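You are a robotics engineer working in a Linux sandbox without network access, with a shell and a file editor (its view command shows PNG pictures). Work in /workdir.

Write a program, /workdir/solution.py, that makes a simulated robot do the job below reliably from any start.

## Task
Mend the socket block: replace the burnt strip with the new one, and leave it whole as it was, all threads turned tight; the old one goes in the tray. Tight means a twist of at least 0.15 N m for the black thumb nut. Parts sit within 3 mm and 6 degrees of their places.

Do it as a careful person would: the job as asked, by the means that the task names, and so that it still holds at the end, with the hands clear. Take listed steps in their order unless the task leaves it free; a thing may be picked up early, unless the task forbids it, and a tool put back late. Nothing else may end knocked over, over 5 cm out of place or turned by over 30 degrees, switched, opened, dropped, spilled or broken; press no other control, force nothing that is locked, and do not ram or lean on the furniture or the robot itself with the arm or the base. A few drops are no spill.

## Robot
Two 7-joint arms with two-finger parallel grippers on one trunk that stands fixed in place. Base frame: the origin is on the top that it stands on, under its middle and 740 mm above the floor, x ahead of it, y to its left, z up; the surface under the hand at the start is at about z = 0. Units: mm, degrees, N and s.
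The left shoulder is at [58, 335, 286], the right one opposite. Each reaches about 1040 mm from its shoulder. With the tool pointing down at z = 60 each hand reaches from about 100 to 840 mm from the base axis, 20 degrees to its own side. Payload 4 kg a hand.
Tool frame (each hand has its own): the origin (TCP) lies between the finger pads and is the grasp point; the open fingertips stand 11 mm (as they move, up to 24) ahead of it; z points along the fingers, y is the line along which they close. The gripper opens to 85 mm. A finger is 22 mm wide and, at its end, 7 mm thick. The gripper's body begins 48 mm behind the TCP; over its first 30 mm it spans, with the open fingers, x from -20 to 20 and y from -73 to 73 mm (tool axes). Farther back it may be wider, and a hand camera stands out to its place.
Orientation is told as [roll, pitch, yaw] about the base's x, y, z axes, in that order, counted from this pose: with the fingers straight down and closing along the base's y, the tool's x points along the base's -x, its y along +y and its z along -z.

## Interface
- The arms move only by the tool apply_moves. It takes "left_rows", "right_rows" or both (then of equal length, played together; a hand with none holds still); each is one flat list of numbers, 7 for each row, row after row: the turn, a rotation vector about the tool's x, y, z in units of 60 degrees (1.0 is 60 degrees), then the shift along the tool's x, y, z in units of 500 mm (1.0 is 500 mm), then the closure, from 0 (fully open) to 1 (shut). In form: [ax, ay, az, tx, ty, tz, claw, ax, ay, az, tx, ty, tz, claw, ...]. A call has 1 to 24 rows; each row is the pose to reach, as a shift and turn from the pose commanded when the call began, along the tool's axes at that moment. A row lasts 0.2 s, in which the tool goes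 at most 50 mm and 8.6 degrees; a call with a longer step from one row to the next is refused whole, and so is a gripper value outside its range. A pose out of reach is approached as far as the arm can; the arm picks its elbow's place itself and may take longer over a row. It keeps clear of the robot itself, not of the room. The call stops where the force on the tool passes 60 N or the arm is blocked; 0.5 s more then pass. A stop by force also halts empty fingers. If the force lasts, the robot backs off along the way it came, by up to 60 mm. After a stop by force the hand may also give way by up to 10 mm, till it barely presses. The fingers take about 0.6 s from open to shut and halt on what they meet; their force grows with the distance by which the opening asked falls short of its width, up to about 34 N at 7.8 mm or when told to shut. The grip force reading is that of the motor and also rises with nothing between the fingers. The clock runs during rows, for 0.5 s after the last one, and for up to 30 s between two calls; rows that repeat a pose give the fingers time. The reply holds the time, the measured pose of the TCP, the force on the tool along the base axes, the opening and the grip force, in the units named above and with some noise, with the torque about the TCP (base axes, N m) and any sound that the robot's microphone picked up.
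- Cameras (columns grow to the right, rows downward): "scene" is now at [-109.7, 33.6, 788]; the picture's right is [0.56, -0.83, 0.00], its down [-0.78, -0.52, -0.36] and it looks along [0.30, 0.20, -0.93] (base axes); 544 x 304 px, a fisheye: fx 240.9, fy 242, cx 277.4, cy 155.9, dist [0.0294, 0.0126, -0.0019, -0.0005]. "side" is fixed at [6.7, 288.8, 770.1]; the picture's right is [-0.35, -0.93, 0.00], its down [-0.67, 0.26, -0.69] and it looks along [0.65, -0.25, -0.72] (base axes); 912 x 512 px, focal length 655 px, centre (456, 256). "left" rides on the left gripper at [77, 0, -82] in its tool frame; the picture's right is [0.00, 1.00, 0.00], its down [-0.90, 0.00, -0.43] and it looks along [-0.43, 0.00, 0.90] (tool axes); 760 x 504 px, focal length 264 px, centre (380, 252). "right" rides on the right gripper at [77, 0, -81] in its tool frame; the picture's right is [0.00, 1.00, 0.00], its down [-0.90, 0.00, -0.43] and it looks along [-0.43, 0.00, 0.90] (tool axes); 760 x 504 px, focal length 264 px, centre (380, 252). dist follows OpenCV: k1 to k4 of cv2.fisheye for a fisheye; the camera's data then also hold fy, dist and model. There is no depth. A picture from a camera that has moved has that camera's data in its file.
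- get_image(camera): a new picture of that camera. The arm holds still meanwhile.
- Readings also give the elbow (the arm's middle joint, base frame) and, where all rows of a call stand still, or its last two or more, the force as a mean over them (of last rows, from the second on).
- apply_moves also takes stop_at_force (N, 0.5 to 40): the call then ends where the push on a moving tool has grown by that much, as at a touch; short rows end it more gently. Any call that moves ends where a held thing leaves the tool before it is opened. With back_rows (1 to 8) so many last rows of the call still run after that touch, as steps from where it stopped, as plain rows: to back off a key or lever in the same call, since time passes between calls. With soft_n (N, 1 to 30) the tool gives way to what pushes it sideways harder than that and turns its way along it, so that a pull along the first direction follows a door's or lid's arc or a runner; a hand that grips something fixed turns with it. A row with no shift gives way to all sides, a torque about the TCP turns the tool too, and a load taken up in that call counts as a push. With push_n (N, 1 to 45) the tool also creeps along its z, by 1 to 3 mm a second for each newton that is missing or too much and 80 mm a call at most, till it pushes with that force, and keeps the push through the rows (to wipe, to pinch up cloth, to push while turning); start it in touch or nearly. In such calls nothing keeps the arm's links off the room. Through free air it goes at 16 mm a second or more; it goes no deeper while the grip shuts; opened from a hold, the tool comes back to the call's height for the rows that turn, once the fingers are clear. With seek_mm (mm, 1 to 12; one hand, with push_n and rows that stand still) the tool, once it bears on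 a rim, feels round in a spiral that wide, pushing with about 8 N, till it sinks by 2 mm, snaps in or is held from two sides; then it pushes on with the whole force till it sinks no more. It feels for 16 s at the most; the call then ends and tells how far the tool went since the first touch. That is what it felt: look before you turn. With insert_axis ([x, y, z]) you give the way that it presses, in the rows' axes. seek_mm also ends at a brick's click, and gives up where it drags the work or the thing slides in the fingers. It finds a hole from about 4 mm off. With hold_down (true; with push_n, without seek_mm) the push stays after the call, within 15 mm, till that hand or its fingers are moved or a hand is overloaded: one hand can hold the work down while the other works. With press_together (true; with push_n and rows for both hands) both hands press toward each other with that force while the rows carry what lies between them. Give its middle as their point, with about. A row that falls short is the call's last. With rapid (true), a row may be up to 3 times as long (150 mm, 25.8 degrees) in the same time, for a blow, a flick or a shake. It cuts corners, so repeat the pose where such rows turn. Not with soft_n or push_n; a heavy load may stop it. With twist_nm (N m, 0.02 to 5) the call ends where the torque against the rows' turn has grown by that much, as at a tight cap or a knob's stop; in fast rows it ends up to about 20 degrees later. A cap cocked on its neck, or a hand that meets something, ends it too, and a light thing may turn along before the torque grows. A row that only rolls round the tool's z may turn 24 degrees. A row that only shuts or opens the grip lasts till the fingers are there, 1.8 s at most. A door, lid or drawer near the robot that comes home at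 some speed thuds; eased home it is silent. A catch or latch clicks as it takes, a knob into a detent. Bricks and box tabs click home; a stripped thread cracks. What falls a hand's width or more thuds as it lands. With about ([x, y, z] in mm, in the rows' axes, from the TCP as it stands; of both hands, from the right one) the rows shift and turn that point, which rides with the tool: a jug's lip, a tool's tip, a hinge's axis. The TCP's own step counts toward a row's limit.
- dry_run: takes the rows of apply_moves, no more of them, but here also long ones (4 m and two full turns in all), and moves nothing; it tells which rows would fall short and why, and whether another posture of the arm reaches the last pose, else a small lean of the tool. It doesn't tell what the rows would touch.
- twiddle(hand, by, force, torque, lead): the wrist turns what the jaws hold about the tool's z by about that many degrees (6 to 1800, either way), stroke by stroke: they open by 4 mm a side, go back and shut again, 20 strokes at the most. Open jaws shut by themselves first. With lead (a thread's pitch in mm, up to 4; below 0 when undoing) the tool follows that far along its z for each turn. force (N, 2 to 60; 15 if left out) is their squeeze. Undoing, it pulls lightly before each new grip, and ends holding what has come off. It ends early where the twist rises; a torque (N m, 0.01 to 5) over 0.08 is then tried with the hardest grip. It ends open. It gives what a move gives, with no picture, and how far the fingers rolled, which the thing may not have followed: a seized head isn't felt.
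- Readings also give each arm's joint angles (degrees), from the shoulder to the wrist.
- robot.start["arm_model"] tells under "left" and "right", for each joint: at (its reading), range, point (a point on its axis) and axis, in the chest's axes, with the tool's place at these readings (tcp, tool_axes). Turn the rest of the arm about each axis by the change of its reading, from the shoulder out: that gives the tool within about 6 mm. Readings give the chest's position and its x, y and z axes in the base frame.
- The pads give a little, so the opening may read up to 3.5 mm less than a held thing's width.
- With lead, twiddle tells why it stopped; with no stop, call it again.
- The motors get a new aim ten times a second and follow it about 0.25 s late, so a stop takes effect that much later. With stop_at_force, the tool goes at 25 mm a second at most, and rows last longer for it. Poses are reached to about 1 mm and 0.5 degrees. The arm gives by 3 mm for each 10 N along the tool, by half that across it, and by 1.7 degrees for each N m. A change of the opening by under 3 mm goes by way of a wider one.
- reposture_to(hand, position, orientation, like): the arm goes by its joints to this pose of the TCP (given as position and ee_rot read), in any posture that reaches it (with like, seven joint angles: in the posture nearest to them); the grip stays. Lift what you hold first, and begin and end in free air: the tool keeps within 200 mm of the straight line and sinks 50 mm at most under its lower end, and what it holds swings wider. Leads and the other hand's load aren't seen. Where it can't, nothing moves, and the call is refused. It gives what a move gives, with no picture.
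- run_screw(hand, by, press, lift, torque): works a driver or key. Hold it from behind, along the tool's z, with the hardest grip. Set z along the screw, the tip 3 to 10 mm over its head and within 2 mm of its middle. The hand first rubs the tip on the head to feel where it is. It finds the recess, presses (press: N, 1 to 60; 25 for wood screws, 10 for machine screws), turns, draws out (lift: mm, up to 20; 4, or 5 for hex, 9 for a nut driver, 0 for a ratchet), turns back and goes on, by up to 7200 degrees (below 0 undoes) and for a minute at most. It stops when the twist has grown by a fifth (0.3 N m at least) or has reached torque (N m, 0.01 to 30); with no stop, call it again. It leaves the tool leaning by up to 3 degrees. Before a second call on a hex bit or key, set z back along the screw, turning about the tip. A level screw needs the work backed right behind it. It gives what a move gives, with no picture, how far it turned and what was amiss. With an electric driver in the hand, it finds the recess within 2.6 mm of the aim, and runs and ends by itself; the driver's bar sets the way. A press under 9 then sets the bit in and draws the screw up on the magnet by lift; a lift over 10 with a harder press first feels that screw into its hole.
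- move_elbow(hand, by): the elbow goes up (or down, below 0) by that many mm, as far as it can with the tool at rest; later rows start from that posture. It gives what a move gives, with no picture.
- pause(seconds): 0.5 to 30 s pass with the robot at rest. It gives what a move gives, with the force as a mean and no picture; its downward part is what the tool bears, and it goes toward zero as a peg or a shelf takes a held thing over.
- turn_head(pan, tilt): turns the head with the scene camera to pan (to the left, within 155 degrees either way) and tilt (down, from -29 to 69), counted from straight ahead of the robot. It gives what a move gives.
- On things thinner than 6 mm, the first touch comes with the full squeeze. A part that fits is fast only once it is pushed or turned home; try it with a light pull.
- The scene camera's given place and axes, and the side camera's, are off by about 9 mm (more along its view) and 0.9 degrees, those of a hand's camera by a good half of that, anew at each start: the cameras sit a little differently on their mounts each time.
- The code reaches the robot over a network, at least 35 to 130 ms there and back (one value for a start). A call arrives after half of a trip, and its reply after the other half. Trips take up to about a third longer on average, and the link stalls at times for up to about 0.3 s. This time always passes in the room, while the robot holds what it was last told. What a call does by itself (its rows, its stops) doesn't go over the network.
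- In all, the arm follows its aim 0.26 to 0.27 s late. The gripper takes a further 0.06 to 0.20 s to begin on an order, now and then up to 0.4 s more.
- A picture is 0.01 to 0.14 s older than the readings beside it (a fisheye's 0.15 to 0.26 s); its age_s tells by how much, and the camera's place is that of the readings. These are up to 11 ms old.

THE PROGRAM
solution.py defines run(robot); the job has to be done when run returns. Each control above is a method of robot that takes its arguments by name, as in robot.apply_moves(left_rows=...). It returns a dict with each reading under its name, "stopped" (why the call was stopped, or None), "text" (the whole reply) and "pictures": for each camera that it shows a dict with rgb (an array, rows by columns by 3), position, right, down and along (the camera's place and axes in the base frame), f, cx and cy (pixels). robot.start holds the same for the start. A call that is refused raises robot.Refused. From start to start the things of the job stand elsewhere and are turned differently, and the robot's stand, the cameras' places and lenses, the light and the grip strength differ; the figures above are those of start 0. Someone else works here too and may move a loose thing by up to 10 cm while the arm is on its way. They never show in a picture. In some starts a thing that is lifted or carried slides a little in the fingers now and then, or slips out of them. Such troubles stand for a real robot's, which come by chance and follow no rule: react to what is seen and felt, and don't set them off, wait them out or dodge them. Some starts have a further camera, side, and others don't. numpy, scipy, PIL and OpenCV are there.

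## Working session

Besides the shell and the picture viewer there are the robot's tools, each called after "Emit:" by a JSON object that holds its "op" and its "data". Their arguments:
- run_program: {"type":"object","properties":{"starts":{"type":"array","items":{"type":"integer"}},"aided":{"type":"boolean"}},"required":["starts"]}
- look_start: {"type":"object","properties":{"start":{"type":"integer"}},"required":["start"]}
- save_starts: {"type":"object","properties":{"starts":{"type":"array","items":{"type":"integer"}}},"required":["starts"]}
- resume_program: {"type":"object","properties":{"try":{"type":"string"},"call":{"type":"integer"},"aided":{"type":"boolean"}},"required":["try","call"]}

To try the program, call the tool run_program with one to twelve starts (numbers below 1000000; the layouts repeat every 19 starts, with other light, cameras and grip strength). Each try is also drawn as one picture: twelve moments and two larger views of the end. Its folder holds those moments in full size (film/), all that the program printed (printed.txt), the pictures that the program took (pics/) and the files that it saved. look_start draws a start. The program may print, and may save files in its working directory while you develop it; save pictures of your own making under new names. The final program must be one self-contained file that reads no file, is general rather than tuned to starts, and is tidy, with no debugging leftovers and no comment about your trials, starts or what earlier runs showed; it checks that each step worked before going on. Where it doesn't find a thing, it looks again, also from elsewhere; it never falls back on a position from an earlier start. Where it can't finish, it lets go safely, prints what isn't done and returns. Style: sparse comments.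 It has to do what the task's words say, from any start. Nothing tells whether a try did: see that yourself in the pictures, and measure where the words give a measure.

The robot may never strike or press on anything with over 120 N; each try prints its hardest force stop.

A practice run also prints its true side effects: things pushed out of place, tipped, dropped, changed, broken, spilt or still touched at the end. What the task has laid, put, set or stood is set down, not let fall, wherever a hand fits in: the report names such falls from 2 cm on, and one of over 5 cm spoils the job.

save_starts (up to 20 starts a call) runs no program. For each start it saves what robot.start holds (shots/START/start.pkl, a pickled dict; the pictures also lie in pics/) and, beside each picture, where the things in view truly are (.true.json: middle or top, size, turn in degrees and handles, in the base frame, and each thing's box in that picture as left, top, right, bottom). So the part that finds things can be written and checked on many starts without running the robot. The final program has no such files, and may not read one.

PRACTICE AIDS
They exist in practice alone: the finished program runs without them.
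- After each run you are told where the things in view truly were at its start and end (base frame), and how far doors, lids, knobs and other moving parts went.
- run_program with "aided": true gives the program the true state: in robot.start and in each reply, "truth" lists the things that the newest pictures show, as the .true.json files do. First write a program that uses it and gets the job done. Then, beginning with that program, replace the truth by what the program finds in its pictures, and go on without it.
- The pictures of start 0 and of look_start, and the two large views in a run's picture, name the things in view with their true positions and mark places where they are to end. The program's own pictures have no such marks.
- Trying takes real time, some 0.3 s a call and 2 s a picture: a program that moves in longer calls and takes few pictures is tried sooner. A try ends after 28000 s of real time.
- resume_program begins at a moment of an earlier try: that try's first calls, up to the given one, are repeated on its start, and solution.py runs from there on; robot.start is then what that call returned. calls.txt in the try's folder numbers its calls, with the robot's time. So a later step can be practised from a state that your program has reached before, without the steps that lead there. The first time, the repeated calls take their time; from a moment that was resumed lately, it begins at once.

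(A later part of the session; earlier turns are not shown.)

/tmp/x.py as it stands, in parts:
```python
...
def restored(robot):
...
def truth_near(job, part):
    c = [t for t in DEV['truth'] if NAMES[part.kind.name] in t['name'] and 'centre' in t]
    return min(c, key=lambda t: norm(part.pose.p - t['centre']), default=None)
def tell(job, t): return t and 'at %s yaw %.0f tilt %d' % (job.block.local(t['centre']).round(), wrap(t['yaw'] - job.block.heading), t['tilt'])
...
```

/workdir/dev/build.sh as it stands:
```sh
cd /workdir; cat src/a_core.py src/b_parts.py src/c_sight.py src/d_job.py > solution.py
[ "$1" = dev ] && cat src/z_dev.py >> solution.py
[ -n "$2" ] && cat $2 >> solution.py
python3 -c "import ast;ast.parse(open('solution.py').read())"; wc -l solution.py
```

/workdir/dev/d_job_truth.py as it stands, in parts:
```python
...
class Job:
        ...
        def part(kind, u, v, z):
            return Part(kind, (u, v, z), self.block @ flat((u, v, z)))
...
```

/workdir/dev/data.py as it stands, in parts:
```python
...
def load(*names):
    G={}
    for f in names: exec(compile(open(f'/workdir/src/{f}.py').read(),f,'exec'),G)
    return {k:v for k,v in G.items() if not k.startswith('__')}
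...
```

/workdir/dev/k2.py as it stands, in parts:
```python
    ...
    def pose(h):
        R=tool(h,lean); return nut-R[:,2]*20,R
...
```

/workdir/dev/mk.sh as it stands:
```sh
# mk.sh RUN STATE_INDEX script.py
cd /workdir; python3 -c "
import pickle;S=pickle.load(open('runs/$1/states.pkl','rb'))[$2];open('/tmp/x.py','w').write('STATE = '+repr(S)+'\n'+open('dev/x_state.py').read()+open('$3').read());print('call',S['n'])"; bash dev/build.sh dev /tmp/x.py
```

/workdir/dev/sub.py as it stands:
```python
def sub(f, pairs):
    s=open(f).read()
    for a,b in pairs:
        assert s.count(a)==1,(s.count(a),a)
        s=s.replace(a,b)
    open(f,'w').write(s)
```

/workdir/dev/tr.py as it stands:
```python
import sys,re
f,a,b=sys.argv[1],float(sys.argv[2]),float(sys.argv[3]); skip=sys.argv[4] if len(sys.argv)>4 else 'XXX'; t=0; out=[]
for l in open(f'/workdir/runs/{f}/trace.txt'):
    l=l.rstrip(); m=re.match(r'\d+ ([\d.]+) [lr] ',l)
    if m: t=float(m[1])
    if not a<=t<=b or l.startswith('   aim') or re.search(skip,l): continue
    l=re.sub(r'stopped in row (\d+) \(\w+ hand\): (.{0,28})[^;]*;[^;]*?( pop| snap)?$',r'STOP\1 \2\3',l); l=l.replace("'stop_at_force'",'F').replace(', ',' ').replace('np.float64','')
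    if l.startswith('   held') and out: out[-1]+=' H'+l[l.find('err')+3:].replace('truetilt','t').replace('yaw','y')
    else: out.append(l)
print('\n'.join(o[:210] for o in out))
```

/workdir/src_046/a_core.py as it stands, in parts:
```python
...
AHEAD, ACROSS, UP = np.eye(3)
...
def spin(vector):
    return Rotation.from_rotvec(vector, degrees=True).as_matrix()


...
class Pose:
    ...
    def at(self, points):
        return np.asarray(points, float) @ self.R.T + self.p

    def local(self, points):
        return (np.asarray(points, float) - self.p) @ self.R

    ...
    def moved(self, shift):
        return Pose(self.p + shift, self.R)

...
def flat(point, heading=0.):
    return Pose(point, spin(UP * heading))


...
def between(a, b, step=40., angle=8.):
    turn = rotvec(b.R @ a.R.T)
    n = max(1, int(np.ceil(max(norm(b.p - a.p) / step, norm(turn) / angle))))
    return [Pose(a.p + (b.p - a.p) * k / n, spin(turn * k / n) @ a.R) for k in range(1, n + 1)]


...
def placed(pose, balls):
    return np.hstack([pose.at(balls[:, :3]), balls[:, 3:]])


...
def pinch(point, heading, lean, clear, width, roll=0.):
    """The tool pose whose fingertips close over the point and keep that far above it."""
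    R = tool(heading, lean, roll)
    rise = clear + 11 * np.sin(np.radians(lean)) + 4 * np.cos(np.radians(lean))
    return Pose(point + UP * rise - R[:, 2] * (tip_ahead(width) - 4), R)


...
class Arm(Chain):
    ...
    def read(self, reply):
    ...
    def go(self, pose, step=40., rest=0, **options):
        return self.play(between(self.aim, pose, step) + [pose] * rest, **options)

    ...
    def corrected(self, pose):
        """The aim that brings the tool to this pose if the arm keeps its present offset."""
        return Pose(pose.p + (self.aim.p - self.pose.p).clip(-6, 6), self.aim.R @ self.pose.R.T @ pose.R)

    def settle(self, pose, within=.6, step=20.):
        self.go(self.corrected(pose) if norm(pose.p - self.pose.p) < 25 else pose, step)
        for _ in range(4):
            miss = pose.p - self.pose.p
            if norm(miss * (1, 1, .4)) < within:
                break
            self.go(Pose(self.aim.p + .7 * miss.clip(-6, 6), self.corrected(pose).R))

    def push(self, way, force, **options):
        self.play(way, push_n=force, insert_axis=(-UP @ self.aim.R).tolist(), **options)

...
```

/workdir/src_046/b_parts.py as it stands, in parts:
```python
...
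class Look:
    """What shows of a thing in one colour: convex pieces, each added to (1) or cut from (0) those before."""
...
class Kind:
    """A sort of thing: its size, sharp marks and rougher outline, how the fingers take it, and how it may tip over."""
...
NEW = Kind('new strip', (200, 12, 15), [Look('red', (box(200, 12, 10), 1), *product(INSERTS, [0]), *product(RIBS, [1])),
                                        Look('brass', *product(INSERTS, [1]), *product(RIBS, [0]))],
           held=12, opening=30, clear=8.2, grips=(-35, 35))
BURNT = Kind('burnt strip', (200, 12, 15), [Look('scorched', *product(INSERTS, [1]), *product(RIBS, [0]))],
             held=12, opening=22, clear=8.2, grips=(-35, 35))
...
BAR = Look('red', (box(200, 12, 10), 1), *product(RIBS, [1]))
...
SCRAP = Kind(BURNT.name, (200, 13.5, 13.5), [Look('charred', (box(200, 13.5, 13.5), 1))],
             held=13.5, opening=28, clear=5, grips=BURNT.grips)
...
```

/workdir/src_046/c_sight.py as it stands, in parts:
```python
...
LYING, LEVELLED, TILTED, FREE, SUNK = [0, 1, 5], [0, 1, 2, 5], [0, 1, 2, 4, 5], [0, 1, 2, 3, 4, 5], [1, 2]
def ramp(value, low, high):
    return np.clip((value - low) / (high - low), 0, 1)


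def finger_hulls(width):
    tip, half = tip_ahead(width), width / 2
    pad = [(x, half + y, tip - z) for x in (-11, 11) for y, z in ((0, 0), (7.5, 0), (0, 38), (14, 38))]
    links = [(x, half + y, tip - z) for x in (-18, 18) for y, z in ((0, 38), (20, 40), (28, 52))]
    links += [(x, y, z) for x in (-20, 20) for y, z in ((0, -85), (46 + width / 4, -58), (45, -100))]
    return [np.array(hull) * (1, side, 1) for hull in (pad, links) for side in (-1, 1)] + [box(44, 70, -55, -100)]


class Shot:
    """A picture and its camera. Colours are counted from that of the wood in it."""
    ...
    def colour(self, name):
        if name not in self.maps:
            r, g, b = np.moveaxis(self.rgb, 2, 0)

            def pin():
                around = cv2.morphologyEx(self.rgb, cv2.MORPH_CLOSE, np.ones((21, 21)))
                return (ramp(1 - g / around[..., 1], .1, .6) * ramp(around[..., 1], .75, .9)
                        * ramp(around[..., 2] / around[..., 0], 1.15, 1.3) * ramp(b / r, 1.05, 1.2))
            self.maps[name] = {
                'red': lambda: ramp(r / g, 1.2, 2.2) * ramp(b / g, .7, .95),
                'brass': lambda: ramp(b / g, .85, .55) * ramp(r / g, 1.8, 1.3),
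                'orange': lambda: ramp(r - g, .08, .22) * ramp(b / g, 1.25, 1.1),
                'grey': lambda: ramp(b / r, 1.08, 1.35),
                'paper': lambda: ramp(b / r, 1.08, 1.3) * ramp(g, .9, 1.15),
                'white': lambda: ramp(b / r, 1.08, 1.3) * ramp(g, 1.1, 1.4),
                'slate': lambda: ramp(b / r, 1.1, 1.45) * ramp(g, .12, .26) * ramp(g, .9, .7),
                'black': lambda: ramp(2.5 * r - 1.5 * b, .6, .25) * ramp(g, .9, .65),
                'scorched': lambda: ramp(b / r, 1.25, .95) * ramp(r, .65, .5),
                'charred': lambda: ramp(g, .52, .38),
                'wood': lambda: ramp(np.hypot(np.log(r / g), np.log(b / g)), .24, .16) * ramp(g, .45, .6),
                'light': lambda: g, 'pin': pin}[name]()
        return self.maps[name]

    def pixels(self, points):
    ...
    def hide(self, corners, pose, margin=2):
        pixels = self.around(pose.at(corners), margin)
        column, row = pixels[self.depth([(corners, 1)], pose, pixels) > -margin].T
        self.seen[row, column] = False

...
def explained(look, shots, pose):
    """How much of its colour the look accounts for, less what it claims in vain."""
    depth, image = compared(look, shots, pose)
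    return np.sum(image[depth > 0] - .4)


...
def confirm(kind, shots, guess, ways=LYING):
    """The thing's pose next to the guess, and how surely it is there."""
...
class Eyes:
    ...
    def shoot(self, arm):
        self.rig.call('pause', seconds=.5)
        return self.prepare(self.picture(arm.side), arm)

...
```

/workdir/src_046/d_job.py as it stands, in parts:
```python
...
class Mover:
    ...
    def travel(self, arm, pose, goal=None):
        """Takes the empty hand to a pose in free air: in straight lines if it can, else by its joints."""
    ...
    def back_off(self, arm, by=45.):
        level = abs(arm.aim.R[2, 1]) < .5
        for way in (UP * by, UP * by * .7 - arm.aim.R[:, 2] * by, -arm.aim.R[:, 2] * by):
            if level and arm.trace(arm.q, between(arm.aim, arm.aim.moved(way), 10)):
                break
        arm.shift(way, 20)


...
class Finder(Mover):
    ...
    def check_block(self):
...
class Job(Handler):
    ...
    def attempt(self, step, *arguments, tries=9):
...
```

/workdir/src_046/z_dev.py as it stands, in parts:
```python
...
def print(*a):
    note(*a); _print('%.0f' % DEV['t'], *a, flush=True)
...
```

View /tmp/m.png

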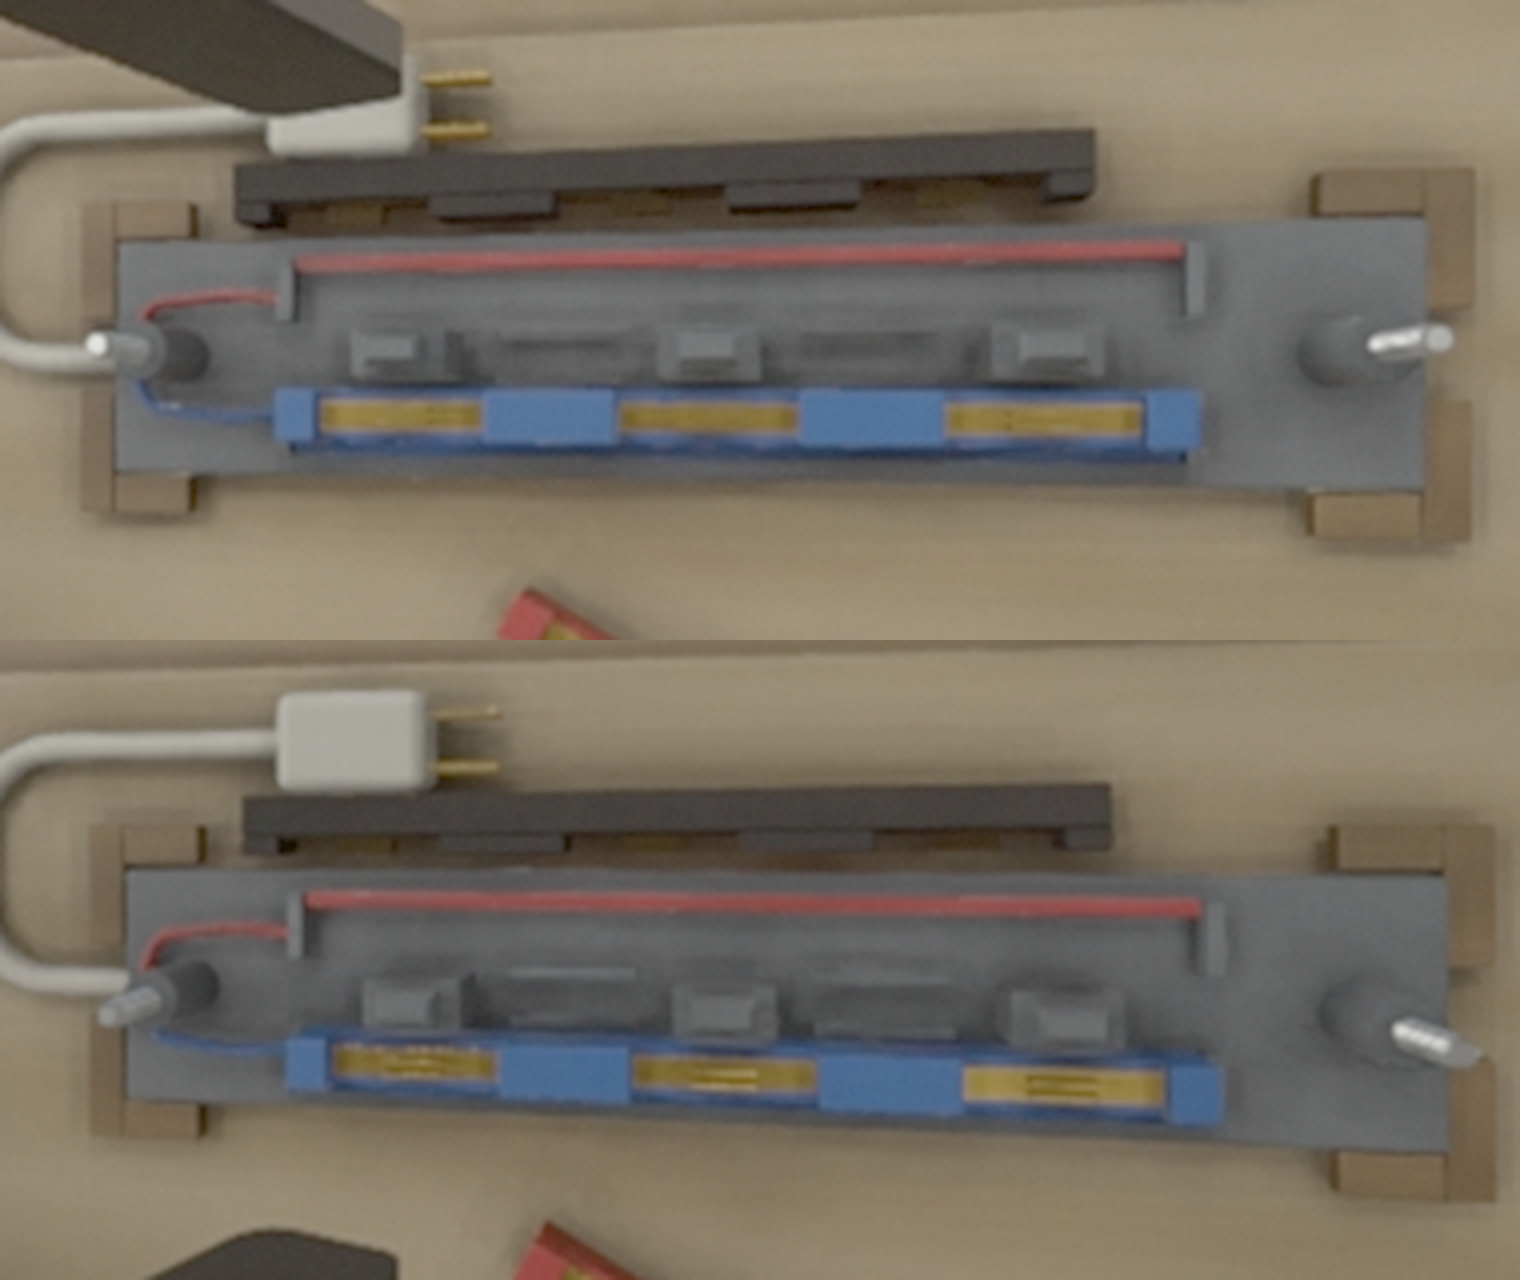

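Emit:
{"op": "run_program", "data": {"starts": [156], "aided": true}}

```text
start 156: the program ran to its end; ended at 1241 s after 801 calls; force stops 0; side effects: none; picture: runs/047_start156/film.png
truly, at the start (base frame, mm): new strip middle [872.0, 43.0, 18.0], turned -78.0 degrees; orange block cover middle [655.0, 70.0, 30.0], turned 180.0 degrees; white outlet middle [725.0, 70.0, 43.0], turned 180.0 degrees; white outlet middle [655.0, 70.0, 43.0], turned 180.0 degrees; white outlet middle [585.0, 70.0, 43.0], turned 180.0 degrees; black thumb nut middle [786.0, 70.0, 49.0], turned -180.0 degrees; black thumb nut middle [524.0, 70.0, 49.0], turned -180.0 degrees; tray top [372.0, -68.0, 14.0], turned 0.0 degrees; socket block leaflet middle [567.0, -285.0, 133.0], turned -175.0 degrees; tray middle [372.0, -68.0, 21.0], turned -180.0 degrees; grey socket block base middle [630.0, 92.0, 32.0], turned 180.0 degrees; plywood repair board middle [655.0, 10.0, 8.0], turned -180.0 degrees
truly, at the end (base frame, mm): new strip middle [654.0, 84.0, 26.0], turned 0.0 degrees; orange block cover middle [654.0, 70.0, 30.0], turned -180.0 degrees; white outlet middle [724.0, 70.0, 43.0], turned 180.0 degrees; white outlet middle [654.0, 70.0, 43.0], turned -180.0 degrees; white outlet middle [584.0, 70.0, 43.0], turned 179.0 degrees; black thumb nut middle [785.0, 69.0, 49.0], turned -168.0 degrees; black thumb nut middle [523.0, 70.0, 49.0], turned -131.0 degrees; burnt strip middle [371.0, -68.0, 22.0], turned -180.0 degrees; tray top [371.0, -69.0, 14.0], turned 0.0 degrees; socket block leaflet middle [567.0, -285.0, 133.0], turned -175.0 degrees
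1241 The socket block is mended and the burnt strip is in the tray.
```

```bash
cd /workdir; sed -n '385,426p' runs/046_start156/calls.txt | awk '{printf "%s:%s:%s ", $1,$2,substr($4,1,5)}'; echo; python3 -c "
import pickle
for i,S in enumerate(pickle.load(open('runs/047_start156/states.pkl','rb'))): print(i,S['n'],end='; ')"; echo; grep -n "====" runs/047_start156/trace.txt | sed -n 9,12p; python3 dev/tr.py 047_start156 640 690 'aim|confirm|held' | cut -c1-170 | head -50
```

```text
385:649.3:pause 386:649.4:get_i 387:651.9:apply 388:652.8:apply 389:653.6:apply 390:656.6:apply 391:657.8:apply 392:658.6:apply 393:660.0:apply 394:662.3:apply 395:663.4:pause 396:663.5:get_i 397:665.8:apply 398:666.9:pause 399:666.9:get_i 400:668.0:apply 401:669.0:pause 402:669.1:get_i 403:670.8:apply 404:671.9:pause 405:672.0:get_i 406:675.1:apply 407:676.1:apply 408:679.3:apply 409:680.5:apply 410:681.5:apply 411:682.7:apply 412:683.5:apply 413:684.9:apply 414:687.1:apply 415:688.1:pause 416:688.2:get_i 417:690.5:apply 418:691.6:pause 419:691.6:get_i 420:692.7:apply 421:693.8:pause 422:693.8:get_i 423:695.2:apply 424:696.2:pause 425:696.3:get_i 426:698.8:apply 
0 0; 1 22; 2 37; 3 70; 4 174; 5 241; 6 272; 7 305; 8 324; 9 356; 10 397; 11 434; 12 472; 13 507; 14 543; 15 583; 16 583; 17 675; 18 800; 19 800; 
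737:## 565 ==== remove_outlet outlet cpu 28
810:## 604 ==== discard_strip  cpu 28
897:## 651 ==== fit new strip cpu 31
981:## 692 ==== fit outlet cpu 39
387 640.9 l back_off<let_go<set_down  p[334.3 -67.2 91.8] w22.0 g0 f[0.5 0.0 -0.3] tq[-0.01 -0.02 0.0]
388 642.5 l grip<view<look_at  p[334.7 -67.3 91.9] w85.1 g0 f[0.01 0.04 0.15] tq[0.0 0.0 0.03]
389 643.7 l travel<view<look_at  p[349.3 -66.4 166.1] w85.1 g0 f[-0.4 1.2 -0.5] tq[0.02 -0.01 -0.01]
391 picture 31 ['view' 'look_at' 'study' 'locate']
392 646.3 l travel<view<look_at  p[348.1 -126.7 167.6] w85.1 g0 f[0.0 -1.0 -0.5] tq[0.06 0.02 0.02]
394 picture 32 ['view' 'look_at' 'study' 'locate']
## 647   study burnt strip True [-283.1 -137.1   10.6] 0.30 tilt 1.6 err [-0.2 -0.  -4.5] yaw 0.4 truetilt 0
## 647   located burnt strip [-283.1 -137.1   10.6] 0.30 tilt 1.6 err [-0.2 -0.  -4.5] yaw 0.4 truetilt 0
395 649.7 l travel<view<look_at  p[349.5 -68.0 170.8] w85.1 g0 f[0.3 -0.2 1.0] tq[-0.03 0.01 0.06]
397 picture 33 ['view' 'look_at' 'locate' 'discard_strip']
## 651   located tray [-283.1 -137.3   10. ] 179.90 tilt 0.0 err [-0.4  0.8  0.2] yaw -0.0 truetilt 0
## 651 ==== fit new strip cpu 31
398 653.9 l travel<view<check_block  p[631.3 69.8 157.6] w85.1 g0 f[0.1 0.1 0.8] tq[0.02 0.0 0.0]
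400 picture 34 ['view' 'check_block' 'fit']
## 655   block [654.3  69.4   0.2] 0.03
401 656.6 l travel<view<look_at  p[674.6 -28.9 163.0] w85.1 g0 f[-0.4 -0.5 0.2] tq[0.07 -0.05 0.04]
403 picture 35 ['view' 'look_at' 'locate' 'fit']
## 658   located new strip [  40.4 -109.9   10. ] 149.80 tilt 0.0 err [-0.2  0.6 -0.3] yaw -0.2 truetilt 0
404 660.1 l travel<reach_for<take  p[663.6 -20.8 88.3] w29.9 g0 f[-1.0 0.6 0.3] tq[0.0 -0.02 0.03]
405 661.1 l settle<reach_for<take  p[663.6 -20.9 61.0] w29.9 g0 f[0.3 -0.1 0.4] tq[-0.01 0.01 -0.03]
406 661.9 l settle<reach_for<take  p[663.9 -22.7 61.1] w29.9 g0 f[-0.4 -0.7 -0.2] tq[0.0 0.02 0.03]
408 picture 36 ['reach_for' 'take' 'fit']
409 664.8 l descend<reach_for<take {F: 8} p[665.0 -23.4 42.8] w29.9 g0 f[0.0 -0.3 0.2] tq[0.01 0.0 0.01]
410 665.8 l grip<close_on<take  p[665.1 -23.3 42.5] w11.9 g31 f[-0.02 -0.02 -0.07] tq[0.0 0.03 -0.02]
411 667.6 l comes_free<carry<put_in  p[664.7 -23.0 46.7] w11.9 g31 f[-0.09 -0.09 -0.36] tq[-0.01 -0.01 0.0]
412 668.4 l carry<put_in<lower  p[664.6 -22.6 52.0] w11.9 g31 f[-0.2 -0.8 -0.5] tq[0.01 -0.02 0.0]
413 669.4 l carry<put_in<lower  p[653.0 4.2 51.3] w11.9 g31 f[0.0 -0.7 0.3] tq[0.0 0.03 0.0]
414 670.6 l carry<put_in<lower  p[651.0 7.9 77.6] w11.9 g32 f[0.1 0.2 -0.8] tq[0.01 -0.01 0.0]
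415 672.1 l carry<put_in<lower  p[618.5 84.5 78.5] w11.9 g31 f[0.0 0.6 -0.5] tq[-0.02 0.02 0.02]
417 picture 37 ['check_hold' 'check' 'put_in' 'lower']
## 673   hold new strip err [-1.3  0.  -0.3] yaw -0.1 truetilt 0 changed [0. 0. 0.] [0. 0. 0.]
418 674.8 l settle<put_in<lower  p[620.4 83.3 78.0] w11.9 g31 f[0.1 -0.3 -1.5] tq[0.02 0.0 0.04]
419 676.6 l put_in<lower<fit {F: 5} p[621.3 83.9 57.6] w11.9 g30 f[0.0 0.0 0.3] tq[0.04 0.0 0.04]
420 677.4 l settle<put_in<lower  p[619.7 83.7 57.1] w11.9 g31 f[0.6 0.2 -1.1] tq[-0.01 0.06 0.02]
421 678.2 l settle<put_in<lower  p[620.2 82.7 58.8] w11.9 g30 f[0.1 -0.2 -1.2] tq[0.0 -0.02 -0.02]
422 679.0 l settle<put_in<lower  p[620.2 82.9 58.6] w11.9 g31 f[-0.9 0.1 -0.3] tq[-0.01 0.01 0.01]
423 679.8 l settle<put_in<lower  p[619.7 84.3 58.4] w11.9 g30 f[-0.6 0.5 0.4] tq[0.05 -0.01 0.0]
424 680.7 l settle<put_in<lower  p[620.2 82.7 58.3] w11.9 g31 f[0.1 0.7 0.0] tq[0.03 0.02 -0.01]
425 682.8 l put_in<lower<fit {F: 5} p[619.9 83.8 50.0] w11.9 g31 f[-0.9 -0.6 0.4] tq[-0.03 -0.04 0.03] STOP7 the force on the tool change
## 683   seat [-0.2  0.4 -0.5]
426 683.8 l grip<let_go<fit  p[620.2 84.7 50.3] w22.2 g0 f[-0.09 -0.15 0.17] tq[0.03 0.04 0.01]
427 685.1 l back_off<let_go<fit  p[619.3 85.1 95.7] w22.2 g0 f[-0.2 -0.3 0.4] tq[0.01 -0.01 0.05]
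428 686.5 l grip<view<look_at  p[619.7 84.9 95.4] w84.6 g0 f[-0.12 0.02 0.03] tq[0.0 -0.05 0.03]
429 687.7 l travel<view<look_at  p[633.5 84.1 170.5] w84.6 g0 f[0.8 -1.0 0.8] tq[0.02 -0.01 0.01]
431 picture 38 ['view' 'look_at' 'study' 'locate']
```

```bash
cd /workdir; cat > dev/x_b1.py <<'E'
def run(robot):
    job = restored(robot); part = job.burnt; part.steady = False
    try: job.attempt(job.discard_strip, tries=3)
    except Stuck: print('   STUCK', tell(job, truth_near(job, part)))
E
bash dev/mk.sh 047_start156 9 dev/x_b1.py
```

```text
call 356
2058 solution.py
```

Emit:
{"op": "resume_program", "data": {"try": "046_start156", "call": 394, "aided": true}}

```text
start 156: the program ran to its end; ended at 741 s after 68 calls; force stops 0; side effects: none; picture: runs/048_start156/film.png
truly, at the start (base frame, mm): new strip middle [872.0, 43.0, 18.0], turned -78.0 degrees; orange block cover middle [655.0, 70.0, 30.0], turned 180.0 degrees; white outlet middle [725.0, 70.0, 43.0], turned 180.0 degrees; white outlet middle [655.0, 70.0, 43.0], turned 180.0 degrees; white outlet middle [585.0, 70.0, 43.0], turned 180.0 degrees; black thumb nut middle [786.0, 70.0, 49.0], turned -180.0 degrees; black thumb nut middle [524.0, 70.0, 49.0], turned -180.0 degrees; tray top [372.0, -68.0, 14.0], turned 0.0 degrees; socket block leaflet middle [567.0, -285.0, 133.0], turned -175.0 degrees; tray middle [372.0, -68.0, 21.0], turned -180.0 degrees; grey socket block base middle [630.0, 92.0, 32.0], turned 180.0 degrees; plywood repair board middle [655.0, 10.0, 8.0], turned -180.0 degrees
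truly, at the end (base frame, mm): blue contact strip middle [656.0, 55.0, 26.0], turned -180.0 degrees; new strip middle [696.0, -41.0, 18.0], turned -30.0 degrees; orange block cover middle [656.0, 290.0, 12.0], turned -180.0 degrees; white outlet middle [727.0, 199.0, 9.0], turned 180.0 degrees; white outlet middle [658.0, 200.0, 9.0], turned 180.0 degrees; white outlet middle [587.0, 200.0, 9.0], turned -180.0 degrees; black thumb nut middle [784.0, 189.0, 8.0], turned -127.0 degrees; black thumb nut middle [524.0, 190.0, 8.0], turned -83.0 degrees; burnt strip middle [639.0, 110.0, 16.0], turned -179.0 degrees; tray top [372.0, -69.0, 14.0], turned 0.0 degrees; grey socket block base middle [631.0, 91.0, 32.0], turned -180.0 degrees; plywood repair board middle [655.0, 10.0, 8.0], turned -180.0 degrees; tray middle [372.0, -69.0, 21.0], turned -180.0 degrees; socket block leaflet middle [567.0, -285.0, 133.0], turned -175.0 degrees
685 Setback: the burnt strip lay awkwardly.
712 Setback: the burnt strip lay awkwardly.
738 Setback: the burnt strip lay awkwardly.
741    STUCK at [-16.  40.  16.] yaw -179 tilt 90
```

```bash
cd /workdir; python3 dev/tr.py 048_start156 660 745 'aim|held|picture|view' | cut -c1-200 | head -60
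```

```text
1 664.4 r share_work<restored  p[394.5 -288.6 475.8] w19.8 g0 f[0.02 -0.09 -0.08] tq[-0.04 -0.01 0.0]
2 665.2 r travel<rest<share_work  p[388.8 -289.1 483.4] w19.8 g0 f[-0.3 -0.3 1.3] tq[0.03 0.01 -0.04]
## 665   block [653.2  69.    0.2] 0.05
## 665 ==== discard_strip  cpu 1
   confirm tray ['confirmed' 'locate' 'discard_strip'] ways[0 1 5] moved [ 0.1 -0.2  0. ] sure 1.00
## 667   located tray [-281.9 -137.    10. ] 179.90 tilt 0.0 err [-0.6  0.7  0.2] yaw -0.0 truetilt 0
   confirm base of the block ['find' 'check_block' 'discard_strip'] ways[0 1 5] moved [1.7 0.7 0. ] sure 0.94
## 671   block [654.9  69.7   0.2] 0.05
   confirm burnt strip ['find' '<genexpr>' 'study'] ways[0 1 2 4 5] moved [-104.2   -3.1  -49.4] sure 0.00
   confirm burnt strip ['find' '<genexpr>' 'study'] ways[0 1 2 4 5] moved [-2.6  0.4 -5.1] sure 0.94
   confirm burnt strip ['find' '<genexpr>' 'study'] ways[0 1 2 4 5] moved [-70.6   0.4  -5.1] sure 0.94
   confirm burnt strip ['find' '<genexpr>' 'study'] ways[0 1 2 4 5] moved [21.2  0.4 -4.6] sure 0.95
   confirm burnt strip ['find' '<genexpr>' 'study'] ways[0 1 2 4 5] moved [-22.9  -0.3   7.5] sure 0.93
   confirm burnt strip ['measure' 'study' 'locate'] ways[0 1 2 4 5] moved [-0.1  0.  -3.5] sure 0.93
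   confirm burnt strip ['measure' 'study' 'locate'] ways[0 1 2 4 5] moved [-3.5  3.6  2.2] sure 0.92
## 677   study burnt strip True [-20.4  37.8  15.6] -1.50 tilt 9.1 err [-5.6 -2.5  6.5] yaw -2.5 truetilt 90
## 677   located burnt strip [-20.4  37.8  15.6] -1.50 tilt 9.1 err [-5.6 -2.5  6.5] yaw -2.5 truetilt 90
15 679.0 l travel<drag<rescue  p[597.3 108.5 114.7] w0.0 g25 f[-0.7 0.1 0.1] tq[-0.01 0.02 -0.01]
16 680.0 l settle<drag<rescue  p[597.6 108.4 85.3] w0.0 g25 f[-0.7 0.7 0.1] tq[-0.02 -0.01 -0.01]
17 680.8 l settle<drag<rescue  p[598.1 108.2 84.3] w0.0 g25 f[-0.6 -0.1 -1.1] tq[0.01 0.0 -0.02]
18 683.8 l drag<rescue<take {F: 2} p[598.3 108.3 60.7] w0.0 g25 f[-0.6 -0.5 0.9] tq[0.0 0.0 0.02]
19 685.0 l back_off<drag<rescue  p[597.5 108.7 104.8] w0.0 g25 f[-0.7 0.0 0.4] tq[0.04 0.0 0.0]
## 685 Setback: the burnt strip lay awkwardly.
20 685.8 r travel<rest<recover  p[389.1 -288.5 483.8] w19.8 g0 f[1.1 0.5 0.1] tq[-0.01 -0.05 -0.01]
   confirm tray ['confirmed' 'locate' 'discard_strip'] ways[0 1 5] moved [0.3 0.1 0. ] sure 1.00
## 691   located tray [-283.4 -137.6   10. ] 179.90 tilt 0.0 err [-0.3  0.8  0.2] yaw -0.0 truetilt 0
   confirm base of the block ['find' 'check_block' 'discard_strip'] ways[0 1 5] moved [-0.1 -0.1  0. ] sure 0.94
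## 695   block [654.8  69.6   0.2] 0.06
   confirm burnt strip ['find' '<genexpr>' 'study'] ways[0 1 2 4 5] moved [ 4.  -3.6 -3.4] sure 0.96
   confirm burnt strip ['measure' 'study' 'locate'] ways[0 1 2 4 5] moved [-0.2 -0.1 -2.2] sure 0.93
   confirm burnt strip ['measure' 'study' 'locate'] ways[0 1 2 4 5] moved [-2.9  4.5 -0.7] sure 0.89
## 701   study burnt strip True [-19.2  38.9  11.5] -0.50 tilt 5.8 err [-4.1 -1.5  2.5] yaw -1.4 truetilt 90
## 701   located burnt strip [-19.2  38.9  11.5] -0.50 tilt 5.8 err [-4.1 -1.5  2.5] yaw -1.4 truetilt 90
34 703.9 l travel<drag<rescue  p[597.1 109.7 105.2] w0.0 g25 f[0.6 0.0 0.1] tq[0.06 0.01 -0.02]
35 704.9 l settle<drag<rescue  p[598.8 109.1 76.0] w0.0 g25 f[-0.2 -0.3 0.5] tq[0.0 0.01 0.0]
36 705.7 l settle<drag<rescue  p[600.0 110.2 74.7] w0.0 g25 f[-0.2 -0.4 0.6] tq[0.04 -0.01 -0.01]
37 706.5 l settle<drag<rescue  p[599.1 107.9 75.0] w0.0 g26 f[0.5 0.4 0.6] tq[-0.01 0.0 -0.01]
38 707.3 l settle<drag<rescue  p[600.1 108.3 75.0] w0.0 g24 f[-0.2 0.7 0.6] tq[-0.04 -0.07 0.0]
39 710.5 l drag<rescue<take {F: 2} p[600.0 108.7 51.2] w0.0 g25 f[-1.1 0.4 0.0] tq[0.0 0.01 0.03]
40 711.8 l back_off<drag<rescue  p[600.5 108.7 96.0] w0.0 g25 f[-0.5 -0.1 -0.3] tq[-0.01 -0.01 0.03]
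## 712 Setback: the burnt strip lay awkwardly.
41 712.8 l grip<recover  p[600.6 108.7 95.8] w9.9 g0 f[-0.09 -0.05 -0.09] tq[-0.01 0.0 0.04]
42 714.8 l back_off<recover  p[600.1 107.9 140.0] w9.9 g0 f[1.2 -1.3 0.1] tq[0.02 -0.02 -0.01]
43 715.6 r travel<rest<recover  p[389.1 -288.7 484.0] w19.8 g0 f[0.3 0.4 0.4] tq[0.0 0.01 0.0]
   confirm tray ['confirmed' 'locate' 'discard_strip'] ways[0 1 5] moved [0.3 0.1 0. ] sure 1.00
## 720   located tray [-283.  -137.4   10. ] 179.90 tilt 0.0 err [-0.   0.9  0.2] yaw -0.0 truetilt 0
   confirm base of the block ['find' 'check_block' 'discard_strip'] ways[0 1 5] moved [-0.   0.3  0. ] sure 0.94
## 724   block [654.8  69.9   0.2] 0.05
   confirm burnt strip ['find' '<genexpr>' 'study'] ways[0 1 2 4 5] moved [ 2.7 -4.6 -1.1] sure 0.95
   confirm burnt strip ['measure' 'study' 'locate'] ways[0 1 2 4 5] moved [ 0.1 -0.  -0.1] sure 0.93
   confirm burnt strip ['measure' 'study' 'locate'] ways[0 1 2 4 5] moved [-3.   4.4  2.1] sure 0.87
## 728   study burnt strip True [-19.5  38.5  12.5] -0.60 tilt 6.3 err [-4.5 -1.7  3.5] yaw -1.5 truetilt 90
## 728   located burnt strip [-19.5  38.5  12.5] -0.60 tilt 6.3 err [-4.5 -1.7  3.5] yaw -1.5 truetilt 90
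57 730.9 l travel<drag<rescue  p[598.4 108.4 107.5] w0.0 g24 f[-0.9 0.1 -0.1] tq[-0.01 0.0 -0.01]
58 731.8 l settle<drag<rescue  p[598.3 108.6 78.5] w0.0 g25 f[0.2 0.9 -0.3] tq[-0.01 0.01 0.03]
59 732.6 l settle<drag<rescue  p[598.8 109.1 77.5] w0.0 g25 f[-0.1 -0.3 -0.3] tq[-0.02 -0.02 0.02]
60 733.4 l settle<drag<rescue  p[599.8 108.6 77.7] w0.0 g25 f[0.0 -0.6 0.7] tq[0.02 0.02 0.02]
61 736.6 l drag<rescue<take {F: 2} p[599.3 108.5 50.2] w0.0 g25 f[0.1 1.0 0.7] tq[0.0 -0.05 0.0]
62 737.8 l back_off<drag<rescue  p[599.7 106.8 95.9] w0.0 g25 f[0.0 0.2 -0.2] tq[0.05 0.04 -0.01]
## 738 Setback: the burnt strip lay awkwardly.
```

```bash
cd /workdir; cat > dev/x_b2.py <<'E'
def run(robot):
    job = restored(robot); part = job.burnt; arm = job.worker; job.check_block(); B = job.block
    part.pose = B @ flat((-16, 40, 10))
    def truth(tag):
        job.eyes.shoot(arm); print(tag, tell(job, truth_near(job, part)), 'tip', B.local(arm.pose.p) - UP * 24, 'f', arm.force)
    def touch(u, v, h=0):
        top = pinch(B.at((u, v, 40)), B.heading + h, 0, 0, 0); arm.opening = 0.
        job.travel(arm, top.moved(UP * 30)); arm.settle(top, .7)
        arm.go(arm.corrected(top.moved(-UP * 32)), 2, stop_at_force=2); truth('touch %d %d' % (u, v))
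    touch(70, 41)
    arm.push(between(arm.aim, arm.aim.moved(B.R[:, 1] * 25), 4), 4); arm.aim = arm.pose; truth('dragged'); job.back_off(arm); truth('off')
    for u, v in ((60, 27), (102, 18), (35, 8), (70, 0), (35, -14), (60, -28), (144, 38)):
        touch(u, v); job.back_off(arm, 30)
    truth('end')
E
bash dev/mk.sh 047_start156 9 dev/x_b2.py
```

```text
call 356
2068 solution.py
```

Emit:
{"op": "resume_program", "data": {"try": "046_start156", "call": 394, "aided": true}}

```text
start 156: the program crashed; ended at 693 s after 29 calls; force stops 0; side effects: none; picture: runs/049_start156/film.png
truly, at the start (base frame, mm): new strip middle [872.0, 43.0, 18.0], turned -78.0 degrees; orange block cover middle [655.0, 70.0, 30.0], turned 180.0 degrees; white outlet middle [725.0, 70.0, 43.0], turned 180.0 degrees; white outlet middle [655.0, 70.0, 43.0], turned 180.0 degrees; white outlet middle [585.0, 70.0, 43.0], turned 180.0 degrees; black thumb nut middle [786.0, 70.0, 49.0], turned -180.0 degrees; black thumb nut middle [524.0, 70.0, 49.0], turned -180.0 degrees; tray top [372.0, -68.0, 14.0], turned 0.0 degrees; socket block leaflet middle [567.0, -285.0, 133.0], turned -175.0 degrees; tray middle [372.0, -68.0, 21.0], turned -180.0 degrees; grey socket block base middle [630.0, 92.0, 32.0], turned 180.0 degrees; plywood repair board middle [655.0, 10.0, 8.0], turned -180.0 degrees
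truly, at the end (base frame, mm): blue contact strip middle [656.0, 56.0, 26.0], turned -180.0 degrees; new strip middle [696.0, -41.0, 18.0], turned -30.0 degrees; orange block cover middle [656.0, 290.0, 12.0], turned -180.0 degrees; white outlet middle [727.0, 199.0, 9.0], turned 180.0 degrees; white outlet middle [658.0, 200.0, 9.0], turned 180.0 degrees; white outlet middle [587.0, 200.0, 9.0], turned -180.0 degrees; black thumb nut middle [784.0, 189.0, 8.0], turned -127.0 degrees; black thumb nut middle [524.0, 190.0, 8.0], turned -83.0 degrees; burnt strip middle [641.0, 112.0, 16.0], turned -177.0 degrees; tray top [372.0, -69.0, 14.0], turned 0.0 degrees; grey socket block base middle [631.0, 91.0, 32.0], turned -180.0 degrees; plywood repair board middle [655.0, 10.0, 8.0], turned -180.0 degrees; tray middle [372.0, -69.0, 21.0], turned -180.0 degrees; socket block leaflet middle [567.0, -285.0, 133.0], turned -175.0 degrees
678 touch 70 41 at [-16.  40.  16.] yaw -179 tilt 90 tip [71.1 41.  21.6] f [-0.1  0.   0.5]
681 dragged at [-14.  42.  16.] yaw -177 tilt 90 tip [71.  66.3 18.5] f [-0.   0.1 -0.2]
684 off at [-14.  42.  16.] yaw -177 tilt 90 tip [69.8 65.6 63.4] f [-0.1  0.1  0.1]
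691 touch 60 27 at [-14.  42.  16.] yaw -177 tilt 90 tip [58.7 28.  21.7] f [ 0.4 -0.1  0.5]
Traceback (most recent call last):
  File "solution.py", line 2067, in run
    touch(u, v); job.back_off(arm, 30)
    ~~~~~^^^^^^
  File "solution.py", line 2062, in touch
    job.travel(arm, top.moved(UP * 30)); arm.settle(top, .7)
    ~~~~~~~~~~^^^^^^^^^^^^^^^^^^^^^^^^^
  File "solution.py", line 889, in travel
    raise Barred(f'the {arm.side} arm has no room for a pose')
<run_path>.Barred: the left arm has no room for a pose
```

```bash
cd /workdir; ls dev; sed -n 1,40p dev/lg.py 2>/dev/null; ls runs/048_start156 runs/048_start156/pics | head -40
```

```text
allfake.sh
build.sh
c1.py
c2.py
cal0.py
col.py
d1.py
d5.py
d6.py
d7.py
d8.py
d9.py
d_job_truth.py
data.py
e1.py
e10.py
e11.py
e2.py
e3.py
e4.py
e5.py
e6.py
e7.py
e8.py
e9.py
fake.py
k1.py
k2.py
k3.py
k4.py
k5.py
k6.py
kin.py
lib0.py
lib1.py
m1.py
m2.py
m3.py
mk.sh
model.py
mont.py
o2.py
ortho.py
ov.py
ov2.py
pr.sh
q9.py
r1.py
r2.py
r3.py
st1.py
stress.py
sub.py
t1.py
t2.py
t3.py
t4.py
t5.py
t6.py
t_core.py
tr.py
u1.py
u2.py
u3.py
u4.py
u5.py
x_116.py
x_b.py
x_b1.py
x_b2.py
x_cov.py
x_model.py
x_nut.py
x_roll.py
x_roll2.py
x_slip.py
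x_slip0.py
x_stat.py
x_state.py
x_strip.py
runs/048_start156:
calls.txt
film
film.png
log.pkl
pics
printed.txt
solution.py
states.pkl
trace.txt

runs/048_start156/pics:
444_left.json
444_left.png
445_right.json
445_right.png
450_left.json
450_left.png
453_left.json
453_left.png
456_left.json
456_left.png
459_left.json
459_left.png
469_left.json
469_left.png
472_left.json
472_left.png
476_left.json
476_left.png
479_left.json
479_left.png
493_left.json
493_left.png
496_left.json
496_left.png
499_left.json
499_left.png
502_left.json
502_left.png
```

```bash
cd /workdir; cat dev/data.py | head -40; cat > dev/b3.py <<'E'
import sys,json,pickle,glob,numpy as np
from PIL import Image
src=''.join(open(f'/workdir/src/{f}.py').read() for f in ('a_core','b_parts','c_sight','d_job')); exec(src)
def load(run,skip=0):
    L=pickle.load(open(f'/workdir/runs/{run}/log.pkl','rb')); fs=sorted(glob.glob(f'/workdir/runs/{run}/pics/*.png'),key=lambda f:int(f.split('/')[-1].split('_')[0]))[-len(L):]
    out=[]
    for l,f in zip(L,fs):
        p=json.load(open(f[:-4]+'.json')); p['rgb']=np.array(Image.open(f).convert('RGB')); s=Shot(p)
        s.camera=s.given@Pose(*l['mounts'][l['cam']]); P,R,q,w=l['arms'][l['cam']]
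        for c in finger_hulls(w): s.hide(c,Pose(P,R))
        s.raw=p['rgb']; s.log=l; out.append(s)
    return out
if __name__=='__main__':
    S=load('048_start156'); rows=[]
    for i in (2,3):
        s=S[i]; print(s.log['tag']); B=flat(*s.log['block']); px=s.pixels(B.at([(-150,75,10),(150,75,10),(-150,-35,10),(150,-35,10)]))
        (x0,y0),(x1,y1)=px.min(0).astype(int),px.max(0).astype(int)
        r,g,b=np.moveaxis(s.rgb,2,0)
        ims=[np.clip(s.rgb/1.3,0,1)**.6]+[np.dstack([m]*3) for m in (s.colour('charred'),np.clip((b/r-.8)/.9,0,1),np.clip(g,0,1))]
        rows.append(np.hstack([cv2.resize(np.float32(m[y0:y1,x0:x1]),(300,780)) for m in ims]))
        for v in range(22,56,3):
            c,w=s.pixels(B.at((20,v,16))).round().astype(int); print(v,'g %.2f b/r %.2f'%(g[w,c],b[w,c]/r[w,c]),end=' | ')
        print()
    Image.fromarray(np.uint8(np.hstack(rows)*255)).resize((1600,520)).save('/tmp/m.png')
E
python3 dev/b3.py
```

```text
import glob,pickle,json,sys,os
import numpy as np, cv2
from PIL import Image
np.set_printoptions(precision=2,suppress=True,linewidth=200)
def load(*names):
    G={}
    for f in names: exec(compile(open(f'/workdir/src/{f}.py').read(),f,'exec'),G)
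    return {k:v for k,v in G.items() if not k.startswith('__')}
def picture(f):
    d=json.load(open(f[:-4]+'.json')); d['rgb']=np.array(Image.open(f).convert('RGB')); return d
def run(folder):
    fs=sorted(f for f in glob.glob(f'/workdir/runs/{folder}/pics/*.png') if not os.path.basename(f).startswith('000'))
    fs.sort(key=lambda f:int(os.path.basename(f).split('_')[0]))
    L=pickle.load(open(f'/workdir/runs/{folder}/log.pkl','rb'))
    for f,l in zip(fs,L): l['file']=f
    return L
def things(l,name): return [t for t in l['truth'] if name in t['name']]
view look_at study locate discard_strip
22 g 0.47 b/r 0.71 | 25 g 0.57 b/r 1.21 | 28 g 0.59 b/r 1.71 | 31 g 0.24 b/r 0.79 | 34 g 0.22 b/r 1.09 | 37 g 0.30 b/r 1.44 | 40 g 0.28 b/r 1.42 | 43 g 0.32 b/r 1.39 | 46 g 0.33 b/r 1.33 | 49 g 0.42 b/r 1.05 | 52 g 0.74 b/r 0.98 | 55 g 0.89 b/r 1.04 | 
view look_at study locate discard_strip
22 g 0.41 b/r 0.65 | 25 g 0.54 b/r 0.94 | 28 g 0.55 b/r 1.57 | 31 g 0.28 b/r 0.84 | 34 g 0.08 b/r 0.76 | 37 g 0.34 b/r 1.45 | 40 g 0.27 b/r 1.41 | 43 g 0.33 b/r 1.44 | 46 g 0.34 b/r 1.41 | 49 g 0.42 b/r 1.06 | 52 g 0.82 b/r 1.05 | 55 g 0.94 b/r 1.06 | 
```

View /tmp/m.png

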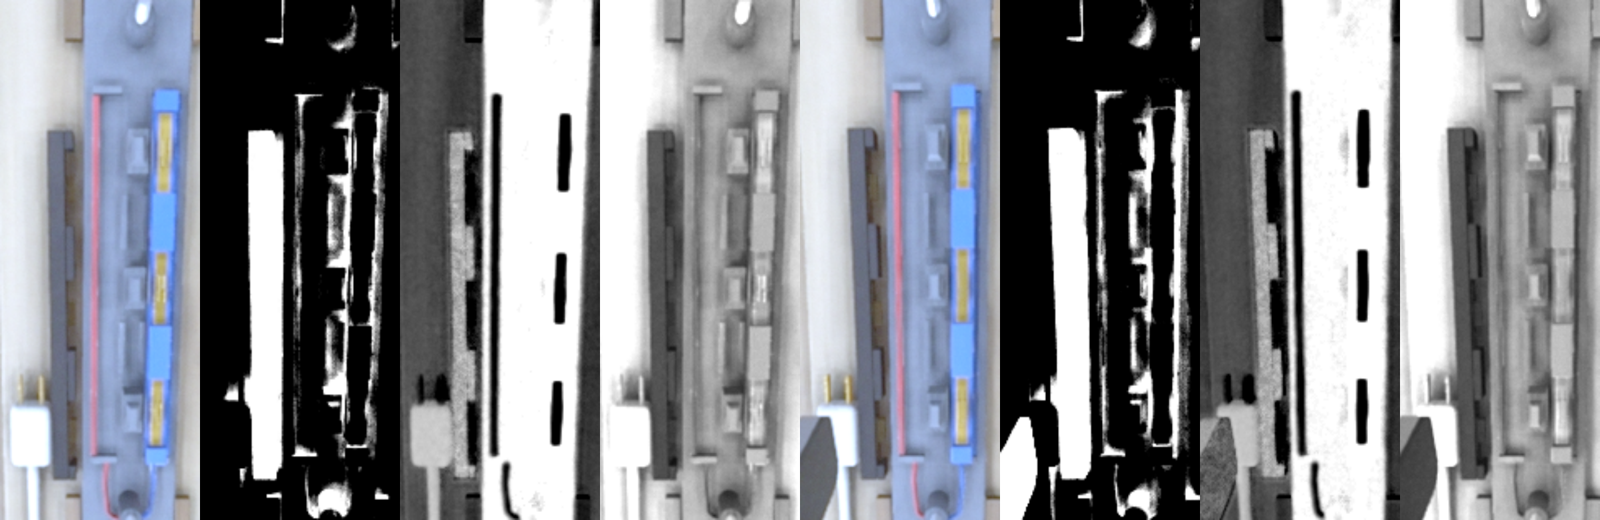

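```bash
cd /workdir; python3 - <<'E'
import sys; sys.path.insert(0,'dev')
from sub import sub
sub('src/c_sight.py',[("'charred': lambda: ramp(g, .52, .38),","'charred': lambda: ramp(g, .52, .38) * ramp(b / r, 1.05, 1.3),")])
E
cat > dev/b4.py <<'E'
from b3 import *
np.set_printoptions(precision=1,suppress=True)
S=load('048_start156')
BARK=Look('charred',*BAR.pieces)
ALT=[Kind(BURNT.name,size,[BARK.placed(Pose(shift,spin(AHEAD*roll)))],held=size[1]) for roll,size,shift in ((90,(200,15,12),(0,7.5,6)),(-90,(200,15,12),(0,-7.5,6)),(180,NEW.size,(0,0,15)))]
for i in (2,6,10):
    shots=S[i:i+2]; B=flat(*shots[0].log['block']); guess=B@flat((-20,38,13),-1)
    print('true',[B.local(t['centre']) for t in shots[0].log['truth'] if 'burnt' in t['name']])
    for lie in (BURNT,SCRAP,*ALT):
        p,sure=confirm(lie,shots,guess,TILTED); print(lie.size,B.local(p.p),'h %.1f tilt %.1f sure %.2f expl %.0f'%(p.heading-B.heading,p.tilt,sure,explained(lie.marks[0],shots,p)))
E
cd dev; python3 b4.py
```

```text
true [array([-15.9,  40.3,  15.8])]
(200, 12, 15) [-17.   34.3   9.9] h 0.2 tilt 1.1 sure 0.92 expl 1148
(200, 13.5, 13.5) [-16.5  42.3   2.7] h 0.5 tilt 2.1 sure 0.83 expl 1837
(200, 15, 12) [-17.1  41.8   4.1] h 0.3 tilt 1.3 sure 0.89 expl 2120
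(200, 15, 12) [-17.3  45.4   4.8] h 0.2 tilt 0.1 sure 0.82 expl 1730
(200, 12, 15) [-17.2  42.5   2.9] h 0.1 tilt 0.2 sure 0.87 expl 2006
true [array([-15.8,  40.4,  15.8])]
(200, 12, 15) [-16.5  34.2  10. ] h 0.4 tilt 0.2 sure 0.93 expl 1194
(200, 13.5, 13.5) [-16.8  41.5   5.3] h 0.1 tilt 0.0 sure 0.83 expl 1960
(200, 15, 12) [-16.6  40.8   7. ] h 0.4 tilt 1.1 sure 0.90 expl 2292
(200, 15, 12) [-17.3  44.8   6.2] h 0.3 tilt 1.1 sure 0.83 expl 1851
(200, 12, 15) [-17.2  42.    4.9] h 0.1 tilt 0.2 sure 0.87 expl 2140
true [array([-15.7,  40.1,  15.8])]
(200, 12, 15) [-16.4  34.   10.3] h 0.5 tilt 0.1 sure 0.93 expl 1238
(200, 13.5, 13.5) [-17.   41.4   6.1] h 0.0 tilt 0.3 sure 0.83 expl 2055
(200, 15, 12) [-16.5  40.6   8.1] h 0.5 tilt 1.4 sure 0.90 expl 2390
(200, 15, 12) [-17.4  44.6   7. ] h 0.3 tilt 1.4 sure 0.82 expl 1927
(200, 12, 15) [-17.4  41.8   6.1] h 0.0 tilt 0.4 sure 0.87 expl 2184
```

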